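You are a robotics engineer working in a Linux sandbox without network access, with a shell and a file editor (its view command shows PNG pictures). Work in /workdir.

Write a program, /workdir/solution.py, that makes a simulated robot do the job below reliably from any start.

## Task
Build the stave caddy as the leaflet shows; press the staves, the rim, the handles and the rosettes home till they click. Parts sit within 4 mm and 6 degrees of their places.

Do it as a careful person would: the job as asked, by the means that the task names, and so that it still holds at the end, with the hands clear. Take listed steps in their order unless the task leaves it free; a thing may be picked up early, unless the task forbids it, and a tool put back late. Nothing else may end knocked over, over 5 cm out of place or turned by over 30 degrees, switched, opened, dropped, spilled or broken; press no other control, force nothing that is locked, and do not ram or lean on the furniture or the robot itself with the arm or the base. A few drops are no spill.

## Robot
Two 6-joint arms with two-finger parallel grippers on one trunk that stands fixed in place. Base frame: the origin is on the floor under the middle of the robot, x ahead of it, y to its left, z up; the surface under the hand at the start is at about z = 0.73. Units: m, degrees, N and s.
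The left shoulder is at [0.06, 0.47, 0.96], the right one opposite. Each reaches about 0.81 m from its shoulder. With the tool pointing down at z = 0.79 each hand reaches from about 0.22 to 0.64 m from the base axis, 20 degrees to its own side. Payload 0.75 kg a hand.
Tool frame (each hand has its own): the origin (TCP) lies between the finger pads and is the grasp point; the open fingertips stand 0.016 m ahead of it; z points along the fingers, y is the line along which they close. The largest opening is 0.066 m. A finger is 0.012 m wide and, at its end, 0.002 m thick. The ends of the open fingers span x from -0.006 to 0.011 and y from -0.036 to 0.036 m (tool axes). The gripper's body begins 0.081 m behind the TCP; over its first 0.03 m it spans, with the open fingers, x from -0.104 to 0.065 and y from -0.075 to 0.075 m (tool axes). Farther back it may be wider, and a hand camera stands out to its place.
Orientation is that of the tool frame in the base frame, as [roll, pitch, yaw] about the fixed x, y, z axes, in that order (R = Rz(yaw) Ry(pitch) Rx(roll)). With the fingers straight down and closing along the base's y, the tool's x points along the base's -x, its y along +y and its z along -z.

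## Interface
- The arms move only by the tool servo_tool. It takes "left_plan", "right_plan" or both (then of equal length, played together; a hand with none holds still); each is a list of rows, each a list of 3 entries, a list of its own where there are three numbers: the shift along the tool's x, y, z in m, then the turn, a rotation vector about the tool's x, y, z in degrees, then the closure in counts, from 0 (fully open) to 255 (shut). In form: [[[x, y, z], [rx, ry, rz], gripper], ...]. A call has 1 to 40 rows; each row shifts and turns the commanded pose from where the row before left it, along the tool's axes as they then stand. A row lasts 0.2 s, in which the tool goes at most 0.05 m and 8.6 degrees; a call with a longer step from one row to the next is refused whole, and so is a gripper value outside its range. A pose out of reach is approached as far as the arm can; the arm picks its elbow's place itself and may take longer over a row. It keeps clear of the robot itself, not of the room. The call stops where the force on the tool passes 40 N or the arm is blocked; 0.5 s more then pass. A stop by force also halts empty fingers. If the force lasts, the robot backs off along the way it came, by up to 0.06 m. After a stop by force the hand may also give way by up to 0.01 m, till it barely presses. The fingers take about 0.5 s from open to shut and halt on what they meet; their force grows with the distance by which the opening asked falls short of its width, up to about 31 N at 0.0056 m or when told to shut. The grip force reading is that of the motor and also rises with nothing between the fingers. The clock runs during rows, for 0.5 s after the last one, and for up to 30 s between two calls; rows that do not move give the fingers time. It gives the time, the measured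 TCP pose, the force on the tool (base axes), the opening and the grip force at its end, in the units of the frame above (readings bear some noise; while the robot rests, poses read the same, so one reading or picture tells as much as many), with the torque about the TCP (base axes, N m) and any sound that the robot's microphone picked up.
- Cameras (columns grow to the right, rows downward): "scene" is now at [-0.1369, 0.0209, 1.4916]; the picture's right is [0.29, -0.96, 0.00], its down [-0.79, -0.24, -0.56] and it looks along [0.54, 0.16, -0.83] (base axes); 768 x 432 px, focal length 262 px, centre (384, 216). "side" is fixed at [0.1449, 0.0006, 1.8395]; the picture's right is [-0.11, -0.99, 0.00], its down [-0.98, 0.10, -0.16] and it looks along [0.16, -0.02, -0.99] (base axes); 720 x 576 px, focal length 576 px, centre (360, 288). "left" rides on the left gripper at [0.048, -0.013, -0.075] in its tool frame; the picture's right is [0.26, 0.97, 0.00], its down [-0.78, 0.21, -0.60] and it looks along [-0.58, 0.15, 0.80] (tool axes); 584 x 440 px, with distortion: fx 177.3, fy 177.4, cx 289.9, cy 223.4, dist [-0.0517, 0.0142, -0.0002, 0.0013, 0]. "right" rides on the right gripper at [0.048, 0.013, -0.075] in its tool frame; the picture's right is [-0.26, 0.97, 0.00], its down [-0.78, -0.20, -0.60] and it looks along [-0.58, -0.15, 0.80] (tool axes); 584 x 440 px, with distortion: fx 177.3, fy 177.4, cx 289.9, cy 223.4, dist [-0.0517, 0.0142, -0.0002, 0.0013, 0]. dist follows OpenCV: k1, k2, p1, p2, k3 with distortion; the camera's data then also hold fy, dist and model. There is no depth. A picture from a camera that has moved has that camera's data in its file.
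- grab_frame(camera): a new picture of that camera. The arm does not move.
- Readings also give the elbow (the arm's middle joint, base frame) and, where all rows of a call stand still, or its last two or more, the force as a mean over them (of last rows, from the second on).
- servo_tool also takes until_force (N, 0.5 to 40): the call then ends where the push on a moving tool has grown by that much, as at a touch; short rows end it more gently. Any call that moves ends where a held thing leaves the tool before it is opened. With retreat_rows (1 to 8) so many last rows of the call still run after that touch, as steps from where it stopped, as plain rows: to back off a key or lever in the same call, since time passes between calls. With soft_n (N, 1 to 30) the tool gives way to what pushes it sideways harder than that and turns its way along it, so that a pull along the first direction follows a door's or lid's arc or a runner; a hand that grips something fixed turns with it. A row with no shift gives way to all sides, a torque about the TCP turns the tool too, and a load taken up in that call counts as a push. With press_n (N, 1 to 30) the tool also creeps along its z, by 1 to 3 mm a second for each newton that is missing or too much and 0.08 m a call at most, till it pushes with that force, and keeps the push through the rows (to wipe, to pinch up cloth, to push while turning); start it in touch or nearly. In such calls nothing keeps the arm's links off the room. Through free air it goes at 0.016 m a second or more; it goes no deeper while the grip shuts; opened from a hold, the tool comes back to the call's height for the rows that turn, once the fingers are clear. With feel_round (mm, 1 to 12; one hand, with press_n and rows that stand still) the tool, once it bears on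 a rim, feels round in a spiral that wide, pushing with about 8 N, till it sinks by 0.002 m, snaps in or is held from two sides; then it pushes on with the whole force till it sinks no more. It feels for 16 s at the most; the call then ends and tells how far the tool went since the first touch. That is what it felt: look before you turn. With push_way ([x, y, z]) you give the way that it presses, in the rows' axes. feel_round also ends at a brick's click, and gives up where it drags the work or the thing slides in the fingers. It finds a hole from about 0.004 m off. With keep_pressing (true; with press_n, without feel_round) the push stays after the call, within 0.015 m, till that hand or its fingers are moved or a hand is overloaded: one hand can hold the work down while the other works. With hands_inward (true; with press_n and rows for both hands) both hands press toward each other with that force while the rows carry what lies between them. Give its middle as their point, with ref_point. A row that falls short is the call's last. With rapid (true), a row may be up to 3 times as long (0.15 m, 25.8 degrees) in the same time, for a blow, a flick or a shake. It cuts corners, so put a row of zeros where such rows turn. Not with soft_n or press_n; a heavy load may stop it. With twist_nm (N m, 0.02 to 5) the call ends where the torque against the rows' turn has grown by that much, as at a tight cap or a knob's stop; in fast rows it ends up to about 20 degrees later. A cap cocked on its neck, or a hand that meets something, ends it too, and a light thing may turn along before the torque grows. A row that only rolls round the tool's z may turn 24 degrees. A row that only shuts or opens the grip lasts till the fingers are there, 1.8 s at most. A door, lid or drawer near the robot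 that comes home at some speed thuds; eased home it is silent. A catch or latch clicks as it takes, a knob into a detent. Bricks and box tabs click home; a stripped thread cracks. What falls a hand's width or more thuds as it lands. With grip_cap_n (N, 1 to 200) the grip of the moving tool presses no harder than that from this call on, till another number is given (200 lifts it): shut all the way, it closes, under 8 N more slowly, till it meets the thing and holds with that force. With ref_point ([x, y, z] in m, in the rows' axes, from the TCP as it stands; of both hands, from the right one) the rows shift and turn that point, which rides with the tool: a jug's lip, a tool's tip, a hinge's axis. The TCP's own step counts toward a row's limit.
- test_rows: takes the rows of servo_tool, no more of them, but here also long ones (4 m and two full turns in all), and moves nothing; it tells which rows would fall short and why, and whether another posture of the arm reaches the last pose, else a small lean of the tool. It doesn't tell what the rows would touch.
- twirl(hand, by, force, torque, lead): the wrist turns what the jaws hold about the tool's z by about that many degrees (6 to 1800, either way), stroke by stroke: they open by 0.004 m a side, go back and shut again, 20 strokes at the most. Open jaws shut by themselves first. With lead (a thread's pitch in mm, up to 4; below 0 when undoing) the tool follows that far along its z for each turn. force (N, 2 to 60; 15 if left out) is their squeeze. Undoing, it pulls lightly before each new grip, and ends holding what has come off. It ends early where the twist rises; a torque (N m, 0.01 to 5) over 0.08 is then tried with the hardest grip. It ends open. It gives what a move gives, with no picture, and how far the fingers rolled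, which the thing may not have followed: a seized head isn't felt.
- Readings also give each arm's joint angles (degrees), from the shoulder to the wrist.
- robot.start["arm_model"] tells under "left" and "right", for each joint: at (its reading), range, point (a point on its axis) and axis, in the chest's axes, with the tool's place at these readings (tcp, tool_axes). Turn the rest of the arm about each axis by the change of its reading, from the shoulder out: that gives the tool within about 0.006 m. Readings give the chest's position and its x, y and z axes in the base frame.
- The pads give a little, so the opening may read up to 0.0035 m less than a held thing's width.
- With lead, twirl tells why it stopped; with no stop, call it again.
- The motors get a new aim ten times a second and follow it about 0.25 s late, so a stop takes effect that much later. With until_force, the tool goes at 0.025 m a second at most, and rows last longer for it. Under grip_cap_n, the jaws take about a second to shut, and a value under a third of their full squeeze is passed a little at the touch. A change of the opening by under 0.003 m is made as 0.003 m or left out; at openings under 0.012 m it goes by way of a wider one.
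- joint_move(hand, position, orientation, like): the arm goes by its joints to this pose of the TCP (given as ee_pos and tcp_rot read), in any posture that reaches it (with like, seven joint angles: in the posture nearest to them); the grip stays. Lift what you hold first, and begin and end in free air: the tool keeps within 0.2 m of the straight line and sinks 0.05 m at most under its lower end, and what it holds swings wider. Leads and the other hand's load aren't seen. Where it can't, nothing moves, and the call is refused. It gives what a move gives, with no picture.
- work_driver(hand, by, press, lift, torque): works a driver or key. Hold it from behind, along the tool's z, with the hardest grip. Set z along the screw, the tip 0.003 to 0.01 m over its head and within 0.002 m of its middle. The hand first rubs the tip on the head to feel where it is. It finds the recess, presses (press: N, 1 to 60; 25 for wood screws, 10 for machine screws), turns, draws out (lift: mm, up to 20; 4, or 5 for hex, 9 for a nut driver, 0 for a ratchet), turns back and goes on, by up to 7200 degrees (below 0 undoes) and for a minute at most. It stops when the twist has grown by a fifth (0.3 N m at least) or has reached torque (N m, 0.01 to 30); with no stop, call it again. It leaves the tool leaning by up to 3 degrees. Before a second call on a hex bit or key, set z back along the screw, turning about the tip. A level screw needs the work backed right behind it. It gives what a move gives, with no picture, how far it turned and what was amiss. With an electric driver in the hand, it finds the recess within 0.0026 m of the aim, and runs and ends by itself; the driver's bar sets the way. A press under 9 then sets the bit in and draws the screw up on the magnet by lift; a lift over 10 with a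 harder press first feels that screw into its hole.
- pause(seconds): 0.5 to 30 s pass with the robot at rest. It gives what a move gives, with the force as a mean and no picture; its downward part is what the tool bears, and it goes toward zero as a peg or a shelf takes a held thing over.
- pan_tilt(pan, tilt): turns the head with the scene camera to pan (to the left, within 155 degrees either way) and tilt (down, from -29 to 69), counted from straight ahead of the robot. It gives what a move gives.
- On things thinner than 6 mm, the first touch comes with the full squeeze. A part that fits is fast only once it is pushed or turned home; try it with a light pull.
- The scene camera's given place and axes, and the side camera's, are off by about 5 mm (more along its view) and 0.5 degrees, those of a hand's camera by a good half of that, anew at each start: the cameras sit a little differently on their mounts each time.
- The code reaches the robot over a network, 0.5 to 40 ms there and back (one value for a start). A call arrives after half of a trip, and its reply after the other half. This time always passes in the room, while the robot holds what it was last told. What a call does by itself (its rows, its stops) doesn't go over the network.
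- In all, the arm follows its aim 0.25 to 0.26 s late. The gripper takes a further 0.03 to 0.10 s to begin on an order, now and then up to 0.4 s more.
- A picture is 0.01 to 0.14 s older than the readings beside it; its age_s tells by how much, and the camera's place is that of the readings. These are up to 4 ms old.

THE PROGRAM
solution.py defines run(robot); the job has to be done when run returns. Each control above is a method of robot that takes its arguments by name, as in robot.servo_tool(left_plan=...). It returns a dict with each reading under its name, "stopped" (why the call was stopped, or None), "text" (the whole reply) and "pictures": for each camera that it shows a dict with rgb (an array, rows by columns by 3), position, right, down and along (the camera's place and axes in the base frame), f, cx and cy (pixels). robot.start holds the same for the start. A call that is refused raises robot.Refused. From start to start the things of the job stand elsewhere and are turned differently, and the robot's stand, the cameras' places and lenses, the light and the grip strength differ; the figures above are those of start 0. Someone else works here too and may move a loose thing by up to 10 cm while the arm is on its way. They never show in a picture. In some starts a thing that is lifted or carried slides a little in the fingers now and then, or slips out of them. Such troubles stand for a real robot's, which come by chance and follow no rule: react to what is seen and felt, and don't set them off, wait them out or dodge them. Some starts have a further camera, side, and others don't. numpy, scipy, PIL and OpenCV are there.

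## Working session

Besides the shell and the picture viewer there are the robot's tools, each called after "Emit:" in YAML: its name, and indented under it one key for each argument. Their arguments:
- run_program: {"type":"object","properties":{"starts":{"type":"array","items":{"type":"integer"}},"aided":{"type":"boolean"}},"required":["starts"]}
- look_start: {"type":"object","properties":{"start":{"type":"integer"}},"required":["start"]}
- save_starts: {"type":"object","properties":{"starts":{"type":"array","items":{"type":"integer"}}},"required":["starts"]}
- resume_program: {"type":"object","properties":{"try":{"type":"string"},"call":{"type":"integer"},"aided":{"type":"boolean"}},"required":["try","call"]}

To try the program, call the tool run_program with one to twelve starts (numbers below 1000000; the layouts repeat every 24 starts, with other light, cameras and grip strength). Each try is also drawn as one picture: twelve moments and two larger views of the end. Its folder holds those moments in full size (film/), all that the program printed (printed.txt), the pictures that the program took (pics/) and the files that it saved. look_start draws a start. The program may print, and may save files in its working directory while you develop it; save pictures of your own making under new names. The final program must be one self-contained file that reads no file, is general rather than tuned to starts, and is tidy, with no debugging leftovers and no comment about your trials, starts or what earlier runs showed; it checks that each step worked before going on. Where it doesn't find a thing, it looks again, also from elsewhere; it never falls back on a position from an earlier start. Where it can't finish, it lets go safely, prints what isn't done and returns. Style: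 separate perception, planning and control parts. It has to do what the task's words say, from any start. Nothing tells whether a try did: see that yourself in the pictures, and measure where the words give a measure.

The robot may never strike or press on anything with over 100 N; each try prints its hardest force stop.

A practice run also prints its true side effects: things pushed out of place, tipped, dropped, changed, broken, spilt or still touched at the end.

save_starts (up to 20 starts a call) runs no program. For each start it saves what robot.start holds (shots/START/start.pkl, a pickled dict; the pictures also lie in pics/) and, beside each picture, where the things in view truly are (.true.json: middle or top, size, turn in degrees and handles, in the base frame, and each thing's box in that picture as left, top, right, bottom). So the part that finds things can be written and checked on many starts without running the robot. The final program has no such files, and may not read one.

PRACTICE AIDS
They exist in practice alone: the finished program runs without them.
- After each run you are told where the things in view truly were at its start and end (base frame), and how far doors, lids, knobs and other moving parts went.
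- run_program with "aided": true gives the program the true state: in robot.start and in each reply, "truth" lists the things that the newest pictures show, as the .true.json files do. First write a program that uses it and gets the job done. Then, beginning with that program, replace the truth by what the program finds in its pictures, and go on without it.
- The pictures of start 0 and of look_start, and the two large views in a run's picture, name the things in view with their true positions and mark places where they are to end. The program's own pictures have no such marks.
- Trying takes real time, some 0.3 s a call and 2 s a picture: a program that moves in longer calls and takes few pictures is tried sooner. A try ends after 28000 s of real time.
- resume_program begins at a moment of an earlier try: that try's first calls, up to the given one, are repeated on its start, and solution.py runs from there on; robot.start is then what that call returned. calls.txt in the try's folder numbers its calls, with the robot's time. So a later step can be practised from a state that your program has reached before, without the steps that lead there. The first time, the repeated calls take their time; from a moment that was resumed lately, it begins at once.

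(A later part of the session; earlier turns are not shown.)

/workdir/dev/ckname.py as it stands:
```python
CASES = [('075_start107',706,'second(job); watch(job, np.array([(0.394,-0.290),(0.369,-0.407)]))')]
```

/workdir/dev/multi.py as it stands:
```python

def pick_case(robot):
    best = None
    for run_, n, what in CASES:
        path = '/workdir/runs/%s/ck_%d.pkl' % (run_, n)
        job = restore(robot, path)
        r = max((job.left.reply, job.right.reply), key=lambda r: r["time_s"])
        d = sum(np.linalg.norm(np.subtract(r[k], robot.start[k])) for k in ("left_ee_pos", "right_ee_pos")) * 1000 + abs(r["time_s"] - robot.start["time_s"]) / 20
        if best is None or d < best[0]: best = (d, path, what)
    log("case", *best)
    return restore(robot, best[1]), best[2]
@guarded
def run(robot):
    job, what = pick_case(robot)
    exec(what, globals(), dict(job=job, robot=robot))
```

View /workdir/v/a.png

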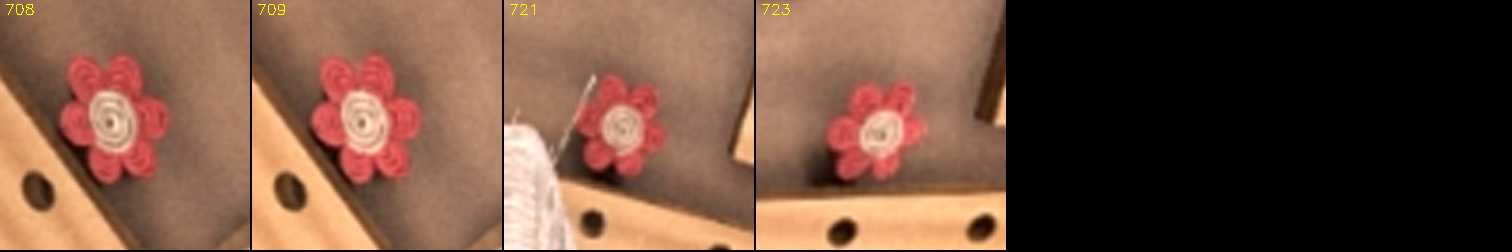

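```bash
cd /workdir/dev; wc -l src/*; cat build.sh; cat devlog.py; cat e30.py; cat mres.sh
```

```text
   121 src/00_head.py
    61 src/05_kit.py
    80 src/10_robot.py
   201 src/20_view.py
   105 src/30_holes.py
    39 src/35_calib.py
   196 src/40_edges.py
    19 src/41_table.py
    83 src/42_staves.py
    50 src/43_pad.py
   165 src/44_bands.py
    51 src/46_rim.py
   146 src/47_handle.py
    36 src/48_caddy.py
    87 src/49_fallen.py
   236 src/50_control.py
   291 src/60_plan.py
   325 src/70_job.py
   547 src/80_steps.py
   209 src/82_top.py
    16 src/90_run.py
  3064 total
#!/bin/bash
# usage: build.sh [extra files...]  -> dev/lib.py (library) and solution.py (library + extras)
cd /workdir/dev
cat src/*.py > lib.py
cat lib.py "$@" > ../solution.py

# ---------------- development harness (not part of the final program) ----------------
import pickle, time, os, traceback
np.set_printoptions(suppress=True, linewidth=200, precision=2)
LOG = open("log.txt", "w")
REC = dict(calls=[], views=[], notes=[])
def log(*a):
    print("[%d]" % Spy.n, *a, file=LOG); LOG.flush()
class Spy:
    n = 0
    truth = {}
    def __init__(self, robot):
        self.r = robot; self.start = robot.start; self.Refused = robot.Refused
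        Spy.truth = robot.start.get("truth"); Spy.last_truth = Spy.truth
    def __getattr__(self, name):
        def call(**kw):
            r = getattr(self.r, name)(**kw); Spy.n += 1
            if r.get("truth") and name == "grab_frame": Spy.last_truth = r["truth"]
            REC["calls"].append((Spy.n, name, {k: v for k, v in kw.items() if not k.endswith("_plan")}, {k: v for k, v in r.items() if k not in ("pictures",)}))
            extra = [l for l in r.get("text", "").split("\n") if l and not l.startswith(("left_", "right_", "time_s", "chest", "head pan", "right joints", "left joints", "stops so far")) and l.strip()]
            if name != "grab_frame" and extra: log("   >>", " | ".join(extra)[:300])
            return r
        return call
_look, _send = Arm.look, Arm.send
def look(self, *a, **k):
    v = _look(self, *a, **k); v.n = Spy.n; v.truth = Spy.last_truth
    REC["views"].append(dict(n=Spy.n, hand=self.name, joints=v.joints, width=v.width, camera=v.camera, offsets=self.chain.offsets.copy(), mount=self.chain.mount_error.copy(), truth=Spy.last_truth))
    return v
def send(self, aims, *a, **k):
    try: _send(self, aims, *a, **k)
    finally: REC["notes"].append(("send", Spy.n, self.name, np.array(aims), self.aim.copy(), self.joints.copy(), self.goal.copy(), self.trail.copy(), self.trails.copy(), None, self.force.copy(), self.width))
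Arm.look, Arm.send = look, send
def save_rec(): pickle.dump(REC, open("rec.pkl", "wb"))
def things(name, truth=None): return [t for t in (truth or Spy.last_truth or []) if name in t["name"]]

def checkpoint(job, tag):
    log("checkpoint", tag)
    if tag != "ready": job = copy.copy(job); job.table_views = []; job.records = []; job.outlines = {}
    class P(pickle.Pickler):
        def persistent_id(self, o): return "robot" if isinstance(o, Spy) else None
        def reducer_override(self, o):
            if isinstance(o, View): return (View.__new__, (View,), {k: ({} if k == "cache" else v.astype(np.uint8) if k in ("rgb", "free") else v) for k, v in o.__dict__.items()})
            return NotImplemented
    import sys, types
    m = sys.modules.setdefault(__name__, types.ModuleType(__name__)); m.__dict__.update({k: v for k, v in globals().items() if isinstance(v, type)})
    with open("ck_%d.pkl" % Spy.n, "wb") as f: P(f).dump(job)
def restore(robot, path):
    class U(pickle.Unpickler):
        def persistent_load(self, i): return robot
        def find_class(self, m, n): return globals()[n] if n in globals() and isinstance(globals()[n], type) and not m.startswith(("numpy", "scipy")) else super().find_class(m, n)
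    Spy.n = int(path.split("_")[-1][:-4])
    job = U(open(path, "rb")).load()
    for _, v in getattr(job, "table_views", []): v.rgb, v.free = v.rgb.astype(np.float32), v.free.astype(np.float32)
    fresh = Job(robot)
    for o, f in ((job, fresh), (job.left, fresh.left), (job.right, fresh.right)):
        for k, v in f.__dict__.items(): o.__dict__.setdefault(k, v)
    return job

def state(a, tag=""):
    T = a.tool; r = a.reply
    log(tag, "p", T[:3, 3] * 1000, "err", (T - a.target)[:3, 3] * 1000, "F", a.force, "w", round(a.width * 1000, 1), "side", a.side_push[:2])
def observe(arm, c, d=0.2, z=0.83):
    out = bearing(c - arm.chain.shoulder)
    for lean in range(70, 0, -3):
        T = pose(np.array([c[0], c[1], z]) - d * heading(out), hand_down(out, lean))
        if arm.chain.margin(T) > 0: break
    log("observer lean", lean)
    arm.move(shifted(T, [0, 0, 0.05]), T)
def guarded(f):
    def run(robot):
        robot = Spy(robot)
        try: f(robot)
        except SystemError: log('END')
        except Exception:
            log(traceback.format_exc()); print(traceback.format_exc()[-120:])
        finally: save_rec()
    return run
def note(*w): log(*[round(float(x), 3) if isinstance(x, (float, np.floating)) else np.array(x) if isinstance(x, list) else x for x in w])
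_sits = Job.band_sits
def band_sits(self, arm):
    r = _sits(self, arm)
    on = [t for t in things("band") if np.linalg.norm(t["centre"][:2] - self.places["base"][:2, 3]) < 0.04]
    if (on or Spy.truth) and things("base"):
        good = len(on) == self.layers + 1 and all(t["tilt"] < 4 and np.linalg.norm(np.subtract(t["centre"], things("base")[0]["centre"])[:2]) < 0.004 for t in on) and max(t["centre"][2] for t in on) < self.layer_height(1)
        log("TRUTH", r, good, [(t["centre"], t["yaw"], t["tilt"]) for t in on[-1:]] if not good else "")
        if not good and len(on) > self.layers: checkpoint(self, "hung")
    return r
Job.band_sits = band_sits
_ck = checkpoint
def checkpoint(job, tag):
    if tag != "low": _ck(job, tag)
_back = Job.back_off
def back_off(self, arm):
    _back(self, arm); checkpoint(self, "trouble")
Job.back_off = back_off
_lay = Job.lay_pad
def lay_pad(self): checkpoint(self, "centred"); _lay(self); checkpoint(self, "pad")
Job.lay_pad = lay_pad
_rim = Job.fit_on_rim
def fit_on_rim(self): _rim(self); checkpoint(self, "rim")
Job.fit_on_rim = fit_on_rim
def lying(): return [(t["centre"], t["yaw"], t["tilt"]) for t in things("stave") if t["centre"][2] < 0.78 or t["tilt"] > 5]
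_seek = Job.seek_stave
def seek_stave(self):
    checkpoint(self, "seek")
    try: return _seek(self)
    finally:
        b = things("base"); log("TRUTH lying", lying(), "offset", b and self.places["base"][:2, 3] - b[0]["centre"][:2])
Job.seek_stave = seek_stave
run = guarded(run)
#!/bin/bash
# usage: mres.sh "CASES list" [extra scripts]
cd /workdir/dev; echo "CASES = $1" > ckname.py; shift; ./build.sh devlog.py ckname.py "$@" multi.py && python -c "import lib"
```

```bash
cd /workdir/dev; cat src/00_head.py src/05_kit.py src/10_robot.py src/50_control.py
```

```text
"""Builds the stave caddy: pad, ten staves, four bands, rim, two handles and two rosettes.

Sections: geometry, kit and robot data, perception, control, planning, the job.
Lengths are in metres, angles in degrees, poses are 4 x 4 matrices in the base frame.
"""
import contextlib
import copy
import functools
import itertools

import cv2
import numpy as np
from scipy import ndimage
from scipy.optimize import least_squares
from scipy.spatial.transform import Rotation

MM = 0.001
UP = np.array([0.0, 0.0, 1.0])


def note(*words):
    pass


class Trouble(Exception):
    """A step has not worked out."""


# ======================================================================================
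# Geometry
# ======================================================================================

def spin(axis, angle):
    """Rotation matrix about the x (0), y (1) or z (2) axis."""
    c, s = np.cos(np.radians(angle)), np.sin(np.radians(angle))
    i, j = (axis + 1) % 3, (axis + 2) % 3
    m = np.eye(3)
    m[i, i], m[i, j], m[j, i], m[j, j] = c, -s, s, c
    return m


def from_rotvec(vector):
    return cv2.Rodrigues(np.radians(np.asarray(vector, float)))[0]


def to_rotvec(matrix):
    return Rotation.from_matrix(matrix).as_rotvec(degrees=True)


def turn_onto(a, b):
    """The shortest rotation that takes one direction to another."""
    axis = np.cross(a, b)
    return from_rotvec(unit(axis) * np.degrees(np.arctan2(np.linalg.norm(axis), np.dot(a, b))))


def pose(position=(0, 0, 0), rotation=np.eye(3)):
    m = np.eye(4)
    m[:3, :3], m[:3, 3] = rotation, position
    return m


def flat_pose(x, y, z, yaw):
    return pose((x, y, z), spin(2, yaw))


def inverse(m):
    return pose(-m[:3, :3].T @ m[:3, 3], m[:3, :3].T)


def apply(m, points):
    return np.asarray(points, float) @ m[:3, :3].T + m[:3, 3]


def shifted(m, shift):
    return pose(m[:3, 3] + shift, m[:3, :3])


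def nudged(m, change):
    """The pose shifted (mm) along and turned about its own axes."""
    return m @ pose(np.asarray(change[:3]) * MM, from_rotvec(change[3:]))


def blend(a, b, share):
    turn = from_rotvec(share * to_rotvec(a[:3, :3].T @ b[:3, :3]))
    return pose(a[:3, 3] + share * (b[:3, 3] - a[:3, 3]), a[:3, :3] @ turn)


def gap(a, b):
    """Distance and angle between two poses."""
    return np.linalg.norm(a[:3, 3] - b[:3, 3]), np.linalg.norm(to_rotvec(a[:3, :3].T @ b[:3, :3]))


def unit(v):
    v = np.asarray(v, float)
    return v / np.maximum(np.linalg.norm(v, axis=-1, keepdims=True), 1e-12)


def bearing(v):
    return np.degrees(np.arctan2(v[1], v[0]))


def heading(angle):
    return spin(2, angle)[:, 0]


def yaw_of(m):
    return bearing(m[:3, 0])


def tilt_of(m):
    return np.degrees(np.arccos(np.clip(m[2, 2], -1, 1)))


def wrap(angle, period=360.0):
    return (angle + period / 2) % period - period / 2


def hand_down(yaw, lean=0.0, lean_to=None):
    """Tool rotation with the camera facing along yaw and the fingers leaning towards lean_to."""
    across = heading((yaw if lean_to is None else lean_to) - 90)
    return from_rotvec(lean * across) @ spin(2, yaw) @ np.diag([-1.0, 1.0, -1.0])


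# ======================================================================================
# The kit, as the leaflet shows it
# ======================================================================================

def rectangle(x, y, z=0.0):
    return np.array([(x, y, z), (-x, y, z), (-x, -y, z), (x, -y, z)], float) * MM


def cuboid(x, y, low, high, middle=(0, 0)):
    return np.vstack([rectangle(x, y, low), rectangle(x, y, high)]) + np.array([*middle, 0]) * MM


def frame(x, y, inner_x, inner_y, height):
    """The corners of a frame's four bars."""
    return [bar for side in (-1, 1) for bar in (cuboid(x, (y - inner_y) / 2, 0, height, (0, side * (y + inner_y) / 2)),
                                                cuboid((x - inner_x) / 2, y, 0, height, (side * (x + inner_x) / 2, 0)))]


TABLE, TRAY = 0.730, 0.738
PLATFORM_EDGE, PLATFORM_FACE = 0.183, (0.776, 0.83)
BASE_HALF, BASE_TOP = (68 * MM, 52 * MM), 0.748
STAVE_HOLES = np.vstack([rectangle(36, 38), rectangle(54, 18), rectangle(0, 38)[::2]])
HOLE_RADIUS, HOLE_DEPTH = 4.65 * MM, 12 * MM
PAD_HALF, PAD_THICKNESS, PAD_ROUNDING = (46 * MM, 29 * MM), 14 * MM, 2.5 * MM
PAD_BODY = cuboid(46, 29, 0, 13)
STAVE_LENGTH, STAVE_RADIUS, STAVE_END_RADIUS, STAVE_TAPER = 96 * MM, 4.5 * MM, 3 * MM, 3 * MM
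STAVE_TOP = BASE_TOP - HOLE_DEPTH + STAVE_LENGTH
STAVE_BODY, STAVE_CORE = cuboid(7, 7, -2, 96), cuboid(4.7, 4.7, 12, 96)
# A lying stave's pose has its origin in the middle and its x along the axis; this turns it into a standing one's.
FROM_FOOT = pose((-STAVE_LENGTH / 2, 0, 0), spin(1, 90))
STAVE_AXIS = np.outer(np.linspace(-0.5, 0.5, 7), (STAVE_LENGTH, 0, 0))
BANDS = ["black", "cream", "pink", "brown"]
BAND_HALF, BAND_CORNER, BAND_WALL, BAND_HEIGHT = (64 * MM, 48 * MM), 12 * MM, 7 * MM, 18 * MM
BAND_BODY = frame(68, 52, 60, 44, 18)
HANDLE_HOLES = rectangle(54, 34)
ROSETTE_HOLES = rectangle(18, 38)[1::2]
RIM_HOLES = np.vstack([STAVE_HOLES, HANDLE_HOLES, ROSETTE_HOLES])
RIM_THICKNESS, RIM_WINDOW = 12 * MM, (44.5 * MM, 29.5 * MM)
RIM_BODY = [bar - RIM_THICKNESS * UP for bar in frame(68, 52, 44, 29, 12)]
CADDY_BODY = cuboid(72, 56, -18, 100)
HANDLE_CORNERS = np.array([(39.8, 0, 3.3), (30.8, 0, 39), (-30.8, 0, 39), (-39.8, 0, 3.3)]) * MM
HANDLE_RADIUS, HANDLE_PEG, HANDLE_TOP = 4.2 * MM, 9 * MM, 43 * MM
HANDLE_BODY = np.vstack([rectangle(46, 6, -2), rectangle(36, 6, 45)])
HANDLE_SEATS = [flat_pose(x * MM, 0, 0, 90) for x in (54, -54)]
# A rosette's heights are counted from the end of its pin.
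ROSETTE_RADIUS, ROSETTE_PIN, ROSETTE_FACE = 15 * MM, 10 * MM, 18 * MM
HEART_RADIUS, HEART_TOP = 7.1 * MM, 22 * MM
PETAL_RADIUS, PETAL_MIDDLE = 4.6 * MM, np.array([11, 0, 18.8]) * MM
ROSETTE_BODY = cuboid(16, 16, 10, 23)
# Its petals, heart and collar as flattened balls: middle height, radius and half thickness.
ROSETTE_BALLS = np.array([(16, 14.5, 4), (19, 7, 3.2), (12.5, 7, 3)]) * MM
# How far it leans when it has tipped over onto its pin and its petals.
ROSETTE_TIPPED = 52

# The right tray's fixed racks, in the frame of the stave rack.
RACK_PLACES = np.array([(x, y, 0) for x in (-22.5, 22.5) for y in (100, 50, 0, -50, -100)]) * MM
HANDLE_RACK, ROSETTE_RACK = flat_pose(-0.103, 0.082, 0, 0), flat_pose(-0.114, -0.0675, 0, 0)
HANDLE_SLOTS = [HANDLE_RACK @ flat_pose(0, y * MM, 12 * MM, 0) for y in (28, -28)]
RACK_HEIGHT, RACK_HOLE_RADIUS, TRAY_MIDDLE = 14 * MM, 5.1 * MM, (-0.116, 0, 0)

# ======================================================================================
# Kinematics
# ======================================================================================

UPPER_ARM, FOREARM, HAND = np.array([0.06, 0.0, 0.3]), 0.3, 0.1995
FLANGE = np.array([[0.0, 0.0, 1.0], [0.0, 1.0, 0.0], [-1.0, 0.0, 0.0]])
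JOINT_LOW = np.array([-150.0, -60.0, 30.0, -80.0, 8.0, -168.0])
JOINT_HIGH = np.array([150.0, 67.0, 160.0, 80.0, 120.0, 168.0])


class Chain:
    """One arm's links, with the offsets of its joints and the mount of its camera."""

    def __init__(self, name):
        self.side = 1.0 if name == "right" else -1.0
        self.shoulder = np.array([0.06, -0.47 * self.side, 0.96])
        place = np.array([0.0483, 0.0128 * self.side, -0.0742])
        along = unit([-0.5768, -0.1528 * self.side, 0.8025])
        right = unit(np.cross(UP, along)) * -1.0
        self.nominal_mount = pose(place, np.column_stack([right, np.cross(along, right), along]))
        self.offsets = np.zeros(6)
        self.mount_error = np.zeros(6)

    def mount(self, error=None):
        """The camera's pose in the tool frame."""
        error = self.mount_error if error is None else error
        nominal = self.nominal_mount
        return pose(nominal[:3, 3] + error[:3] * MM, nominal[:3, :3] @ from_rotvec(error[3:]))

    def links(self, q):
        """Tool pose, and a point and the direction of each joint's axis."""
        s = self.side
        waist = spin(2, s * q[0])
        elbow = self.shoulder + waist @ spin(1, q[1]) @ UPPER_ARM
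        fore = waist @ spin(1, q[1] + q[2] - 90)
        wrist = elbow + FOREARM * fore[:, 0]
        rolled = fore @ spin(0, s * q[3])
        hand = rolled @ spin(1, q[4]) @ spin(0, s * q[5])
        points = np.array([self.shoulder, self.shoulder, elbow, elbow, wrist, wrist])
        axes = np.array([s * UP, waist[:, 1], waist[:, 1], s * fore[:, 0], rolled[:, 1], s * hand[:, 0]])
        return pose(wrist + HAND * hand[:, 0], hand @ FLANGE), points, axes

    def forward(self, q):
        return self.links(q)[0]

    def levers(self, q, point):
        """Speed of a point that rides with the tool, per radian of each joint (6 x 3)."""
        _, points, axes = self.links(q)
        return np.cross(axes, point - points)

    def solve(self, tool):
        """Joint angles for a tool pose, elbow up; a pose beyond the reach is drawn in towards the shoulder."""
        s = self.side
        w = tool[:3, 3] - HAND * tool[:3, 2] - self.shoulder
        upper = np.linalg.norm(UPPER_ARM)
        crank = np.degrees(np.arctan2(UPPER_ARM[0], UPPER_ARM[2]))
        span = np.clip(np.linalg.norm(w), 0.05, upper + FOREARM - 3 * MM)
        lift = np.degrees(np.arccos((upper ** 2 + span ** 2 - FOREARM ** 2) / (2 * upper * span)))
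        bend = np.degrees(np.arccos((span ** 2 - upper ** 2 - FOREARM ** 2) / (2 * upper * FOREARM)))
        q1 = np.degrees(np.arctan2(np.hypot(w[0], w[1]), w[2])) - lift - crank
        q2 = bend + crank
        m = (spin(2, bearing(w)) @ spin(1, q1 + q2 - 90)).T @ tool[:3, :3] @ FLANGE.T
        wrist = np.degrees([s * np.arctan2(m[1, 0], -m[2, 0]), np.arccos(np.clip(m[0, 0], -1, 1)),
                            s * np.arctan2(m[0, 1], m[0, 2])])
        return np.array([s * bearing(w), q1, q2, *wrist])

    def true_pose(self, q):
        """Where the tool truly is when the motors read q."""
        return self.forward(q + self.offsets)

    def joints_for(self, tool):
        """What the motors read when the tool truly is at this pose."""
        return self.solve(tool) - self.offsets

    def margin(self, tool):
        """Degrees between a pose and the nearest end of a joint's useful range."""
        q = self.joints_for(tool)
        return min((q - JOINT_LOW).min(), (JOINT_HIGH - q).min())


# ======================================================================================
# Control
# ======================================================================================

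STIFFNESS = np.array([43.0, 265.0, 227.0, 10.4, 37.0, 10.4])
# How far each joint's aim lies beyond the joint while it turns down (first row) or up;
# for the shoulder, per metre of reach.
TRAILS = np.array([[-0.28, -4.05, -0.85, -0.08, -0.12, -0.23], [0.28, -0.95, -0.18, 0.12, 0.0, 0.24]])
TRAIL_SPREAD = np.array([0.3, 0.55, 0.5, 0.35, 0.45, 0.35])
AIM_LOW, AIM_HIGH = np.array([[-174, -100, 16, -174, -100, -174], [174, 69.5, 176, 174, 125.5, 174]])
OPEN = 66 * MM


def closure_for(width):
    return int(round(np.clip(255 * (1 - width / OPEN), 0, 255)))


class Arm:
    """Drives one arm to true poses, allowing for the sag and the friction of its soft joints."""

    def __init__(self, robot, name):
        self.robot, self.name, self.chain = robot, name, Chain(name)
        self.closure, self.clicks, self.hooking = 0, 0, None
        self.load, self.load_bodies, self.taken_at = np.eye(4), [cuboid(0, 0, 0, 0)], None
        self.take(robot.start)
        self.assume(self.joints)
        self.trails, self.run_up, self.adrift = TRAILS.copy(), np.zeros(6), True

    def take(self, reply):
        rotation = Rotation.from_euler("xyz", reply[self.name + "_tcp_rot"], degrees=True).as_matrix()
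        self.joints = self.chain.solve(pose(reply[self.name + "_ee_pos"], rotation))
        self.width = reply[self.name + "_width"]
        self.force = np.array(reply[self.name + "_wrist_force"], float)
        self.reply = reply
        self.listen(reply)

    def listen(self, reply):
        self.clicks += sum(str(reply.get("heard")).count(sound) for sound in ("snap", "click"))

    def assume(self, aim):
        """Takes it that the robot's command stands at these joint aims."""
        self.aim, self.command = np.array(aim), self.chain.forward(aim)
        self.goal, self.trail = self.joints.copy(), aim - self.joints
        self.strain, self.side_push = np.zeros(6), np.zeros(3)

    @property
    def tool(self):
        return self.chain.true_pose(self.joints)

    @property
    def target(self):
        return self.chain.true_pose(self.goal)

    @property
    def holds(self):
        """Whether something keeps the fingers apart, or has been hooked between them at their present closure."""
        return self.closure == self.hooking or self.width > OPEN * (1 - self.closure / 255) + 2.5 * MM

    def at(self, point):
        """Where a point of the tool is."""
        return apply(self.tool, point)

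    def overhang(self):
        """How far below the TCP a held part may reach."""
        corners = apply(self.load, np.vstack(self.load_bodies)) if self.holds else np.zeros((1, 3))
        return np.linalg.norm(corners[:, ::2], axis=1).max()

    def loading(self, q):
        """Scale of each joint's trail: the shoulder's grows with the reach."""
        wrist = self.chain.links(q)[1][4]
        return np.array([1, np.linalg.norm((wrist - self.chain.shoulder)[:2]), 1, 1, 1, 1])

    def at_rest(self, q):
        """The aims that hold the joints at q."""
        return q + self.trails.mean(0) * self.loading(q)

    def jump(self, tool):
        """Goes to a pose by the joints, after which the robot's aim is known exactly."""
        q = self.at_rest(self.chain.joints_for(tool))
        aim = self.chain.forward(q)
        angles = Rotation.from_matrix(aim[:3, :3]).as_euler("xyz", degrees=True)
        self.take(self.robot.joint_move(hand=self.name, position=aim[:3, 3].tolist(), orientation=angles.tolist(),
                                        like=np.insert(q, 2, 0.0).tolist()))
        self.assume(q)
        self.adrift = False

    def rows_to(self, aim, eased):
        """Rows that take the robot's command to these joint aims; eased rows slow down towards the end."""
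        aim = np.clip(aim, AIM_LOW, AIM_HIGH)
        start, end = self.command, self.chain.forward(aim)
        distance, angle = gap(start, end)
        count = int(max(distance / 0.047, angle / 8.2)) + 1
        shares = list(np.arange(1, count + 1) / count)
        while eased and (1 - ([0] + shares)[-2]) * (distance + angle * 2 * MM) > 1.5 * MM:
            shares.insert(-1, (1 + ([0] + shares)[-2]) / 2)
        rows = []
        for share in shares:
            step = inverse(self.command) @ blend(start, end, share)
            shift, turn = np.round(step[:3, 3], 4), np.round(to_rotvec(step[:3, :3]), 2)
            rows.append([shift.tolist(), turn.tolist(), self.closure])
            self.command = self.command @ pose(shift, from_rotvec(turn))
        self.aim = aim
        return rows

    def send(self, aims, rest=1, **options):
        """Plays these joint aims as rows and waits for some rows more."""
        rows = [row for k, aim in enumerate(aims) for row in self.rows_to(aim, k == len(aims) - 1)]
        rows += [[[0, 0, 0], [0, 0, 0], self.closure]] * rest
        for first in range(0, len(rows), 40):
            self.take(self.robot.servo_tool(**{self.name + "_plan": rows[first:first + 40]}, **options))
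            if "left the tool" in str(self.reply["stopped"]):
                self.hooking = None
            if self.reply["stopped"] or "out of reach" in self.reply["text"]:
                self.assume(self.joints + self.trail)
                self.adrift = True
                raise Trouble("the %s arm was stopped: %s" % (self.name, self.reply["stopped"] or "out of reach"))

    def aims_along(self, waypoints, stride):
        """Joint aims for straight lines through the waypoints, each ahead of its joint by the trail."""
        aims, start = [], self.target
        self.run_up = np.zeros(6)
        for end in waypoints:
            distance, angle = gap(start, end)
            count = int(max(distance / stride, angle / 7.5)) + 1
            for k in range(count):
                q = self.chain.joints_for(blend(start, end, (k + 1) / count))
                step = q - self.goal
                self.run_up = np.where(step * self.run_up > 0, self.run_up + step, step)
                wanted = np.where(step > 0, self.trails[1], self.trails[0]) * self.loading(q)
                self.trail = self.trail + (wanted - self.trail) * np.clip(np.abs(self.run_up) / 0.05 - 0.5, 0, 1)
                self.goal = q
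                aims.append(q + self.trail)
            start = end
        return aims

    def move(self, *waypoints, stride=0.04, rest=1, free=True):
        """Moves through the waypoints; in free air, learns the trails from where it has got to."""
        self.send(self.aims_along(waypoints, stride), rest)
        if free:
            self.goal, self.trail = self.joints.copy(), self.aim - self.joints
            loading = self.loading(self.goal)
            surprise = np.clip(self.trail / loading - self.trails, -1, 1) * np.clip(2 * loading, 0, 1) ** 4
            self.trails += 0.35 * surprise * [self.run_up < -0.07, self.run_up > 0.07]
            self.adrift |= (np.abs(self.trails - TRAILS) > 1.4 * TRAIL_SPREAD).any()
            self.trails = np.clip(self.trails, TRAILS - TRAIL_SPREAD, TRAILS + TRAIL_SPREAD)

    def travel(self, tool, height, width=None):
        """Rises to a height, crosses over without winding up the wrist, and comes down to a pose."""
        start, end = (shifted(m, max(height - m[2, 3], 0) * UP) for m in (self.target, tool))
        if self.adrift:
            note("RESYNC", self.name, (self.trails - TRAILS).ravel())
            self.move(start, free=False)
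            with contextlib.suppress(self.robot.Refused):
                self.jump(start)
        first, last = self.chain.solve(start), self.chain.solve(end)
        count = int(np.abs(last - first).max() / 20) + 1
        over = [pose(blend(start, end, share)[:3, 3], self.chain.forward(first + share * (last - first))[:3, :3])
                for share in np.arange(1, count) / count]
        if width is not None:
            if gap(start, self.target)[0] > MM:
                self.move(start, rest=0, free=False)
            self.closure = closure_for(width)
        self.move(start, *over, end, tool)

    def settle(self, tool, point=(0, 0, 0), within=0.7 * MM, tries=5):
        """Moves until a point of the tool is where this pose puts it."""
        for _ in range(tries):
            distance = np.linalg.norm(self.at(point) - apply(tool, point))
            if distance < within and gap(self.tool, tool)[1] < 0.7:
                break
            self.move(tool, stride=0.01)

    def grip(self, width):
        self.closure, self.hooking = closure_for(width), None
        self.send([], rest=4)

    def bear(self, tool, point, newtons, stride=0.008):
        """Takes a point of the tool to a place, at whatever height it bears, and pushes it down there.

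        The aims trail as on a way down, and are strained beyond the joints so that the push is
        straight; what the point then misses sideways is made up for in the next push.
        """
        place = apply(tool, point)
        tool, start = shifted(tool, UP * (self.at(point) - place)), self.target
        self.goal = self.chain.joints_for(shifted(start, (tool[2, 3] - start[2, 3] + 2 * MM) * UP))
        aims = np.array(self.aims_along([tool], stride))
        aims = np.vstack([aims, aims[-1]])
        levers = self.chain.levers(self.goal + self.chain.offsets, place)
        strain = np.degrees(levers @ (self.side_push - newtons * UP) / STIFFNESS)
        if not self.strain.any():
            aims = np.vstack([aims, aims[-1], aims[-1]])
        strains, self.strain = np.linspace(self.strain, strain, len(aims) + 1)[1:], strain
        self.send(aims + strains)
        miss = (place - self.at(point)) * [1, 1, 0]
        wanted = self.side_push + 0.6 * np.linalg.solve(levers.T / STIFFNESS @ levers, miss) * [1, 1, 0]
        axes = spin(2, bearing(place - self.chain.shoulder))
        self.side_push = axes @ np.clip(wanted @ axes, -6, 6)

    def relax(self):
        """Stops pushing and stays where it is."""
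        aim = self.at_rest(self.joints)
        self.send(np.linspace(self.aim, aim, 3)[1:])
        self.assume(aim)

    def press(self, tool, point, most, lowest, highest=np.inf):
        """Pushes down at a pose, harder and harder, until a click.

        It ends without one at the most force, when the point has sunk below the lowest height,
        or when a fair push leaves it above the highest.
        """
        clicks, pushed = self.clicks, []
        for newtons in np.arange(6, most + 13, 3.5):
            self.bear(tool, point, newtons)
            pushed.append((newtons, *((self.at(point) - apply(tool, point)) / MM).round(1), round(self.force[2], 1)))
            height = self.at(point)[2]
            if self.clicks > clicks or height < lowest or self.force[2] > (most if height < highest else 9):
                break
        note("press", len(pushed), np.array(pushed[0]), np.array(pushed[-1]), self.clicks - clicks)
        self.relax()

    def rise(self, height, stride=0.012):
        self.move(shifted(self.target, height * UP), stride=stride, free=False)

    def past_load(self, view):
        """The view without what the held part hides."""
        return view.behind([apply(self.tool @ self.load, body) for body in self.load_bodies if self.holds])

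    def look(self):
        reply = self.robot.grab_frame(camera=self.name)
        self.listen(reply)
        view = View(reply["pictures"][self.name], self.tool @ self.chain.mount(), self.joints.copy(), self.width)
        mask_fingers(view, self.chain.mount())
        if not self.holds:
            mask_platform(view)
        return view
```

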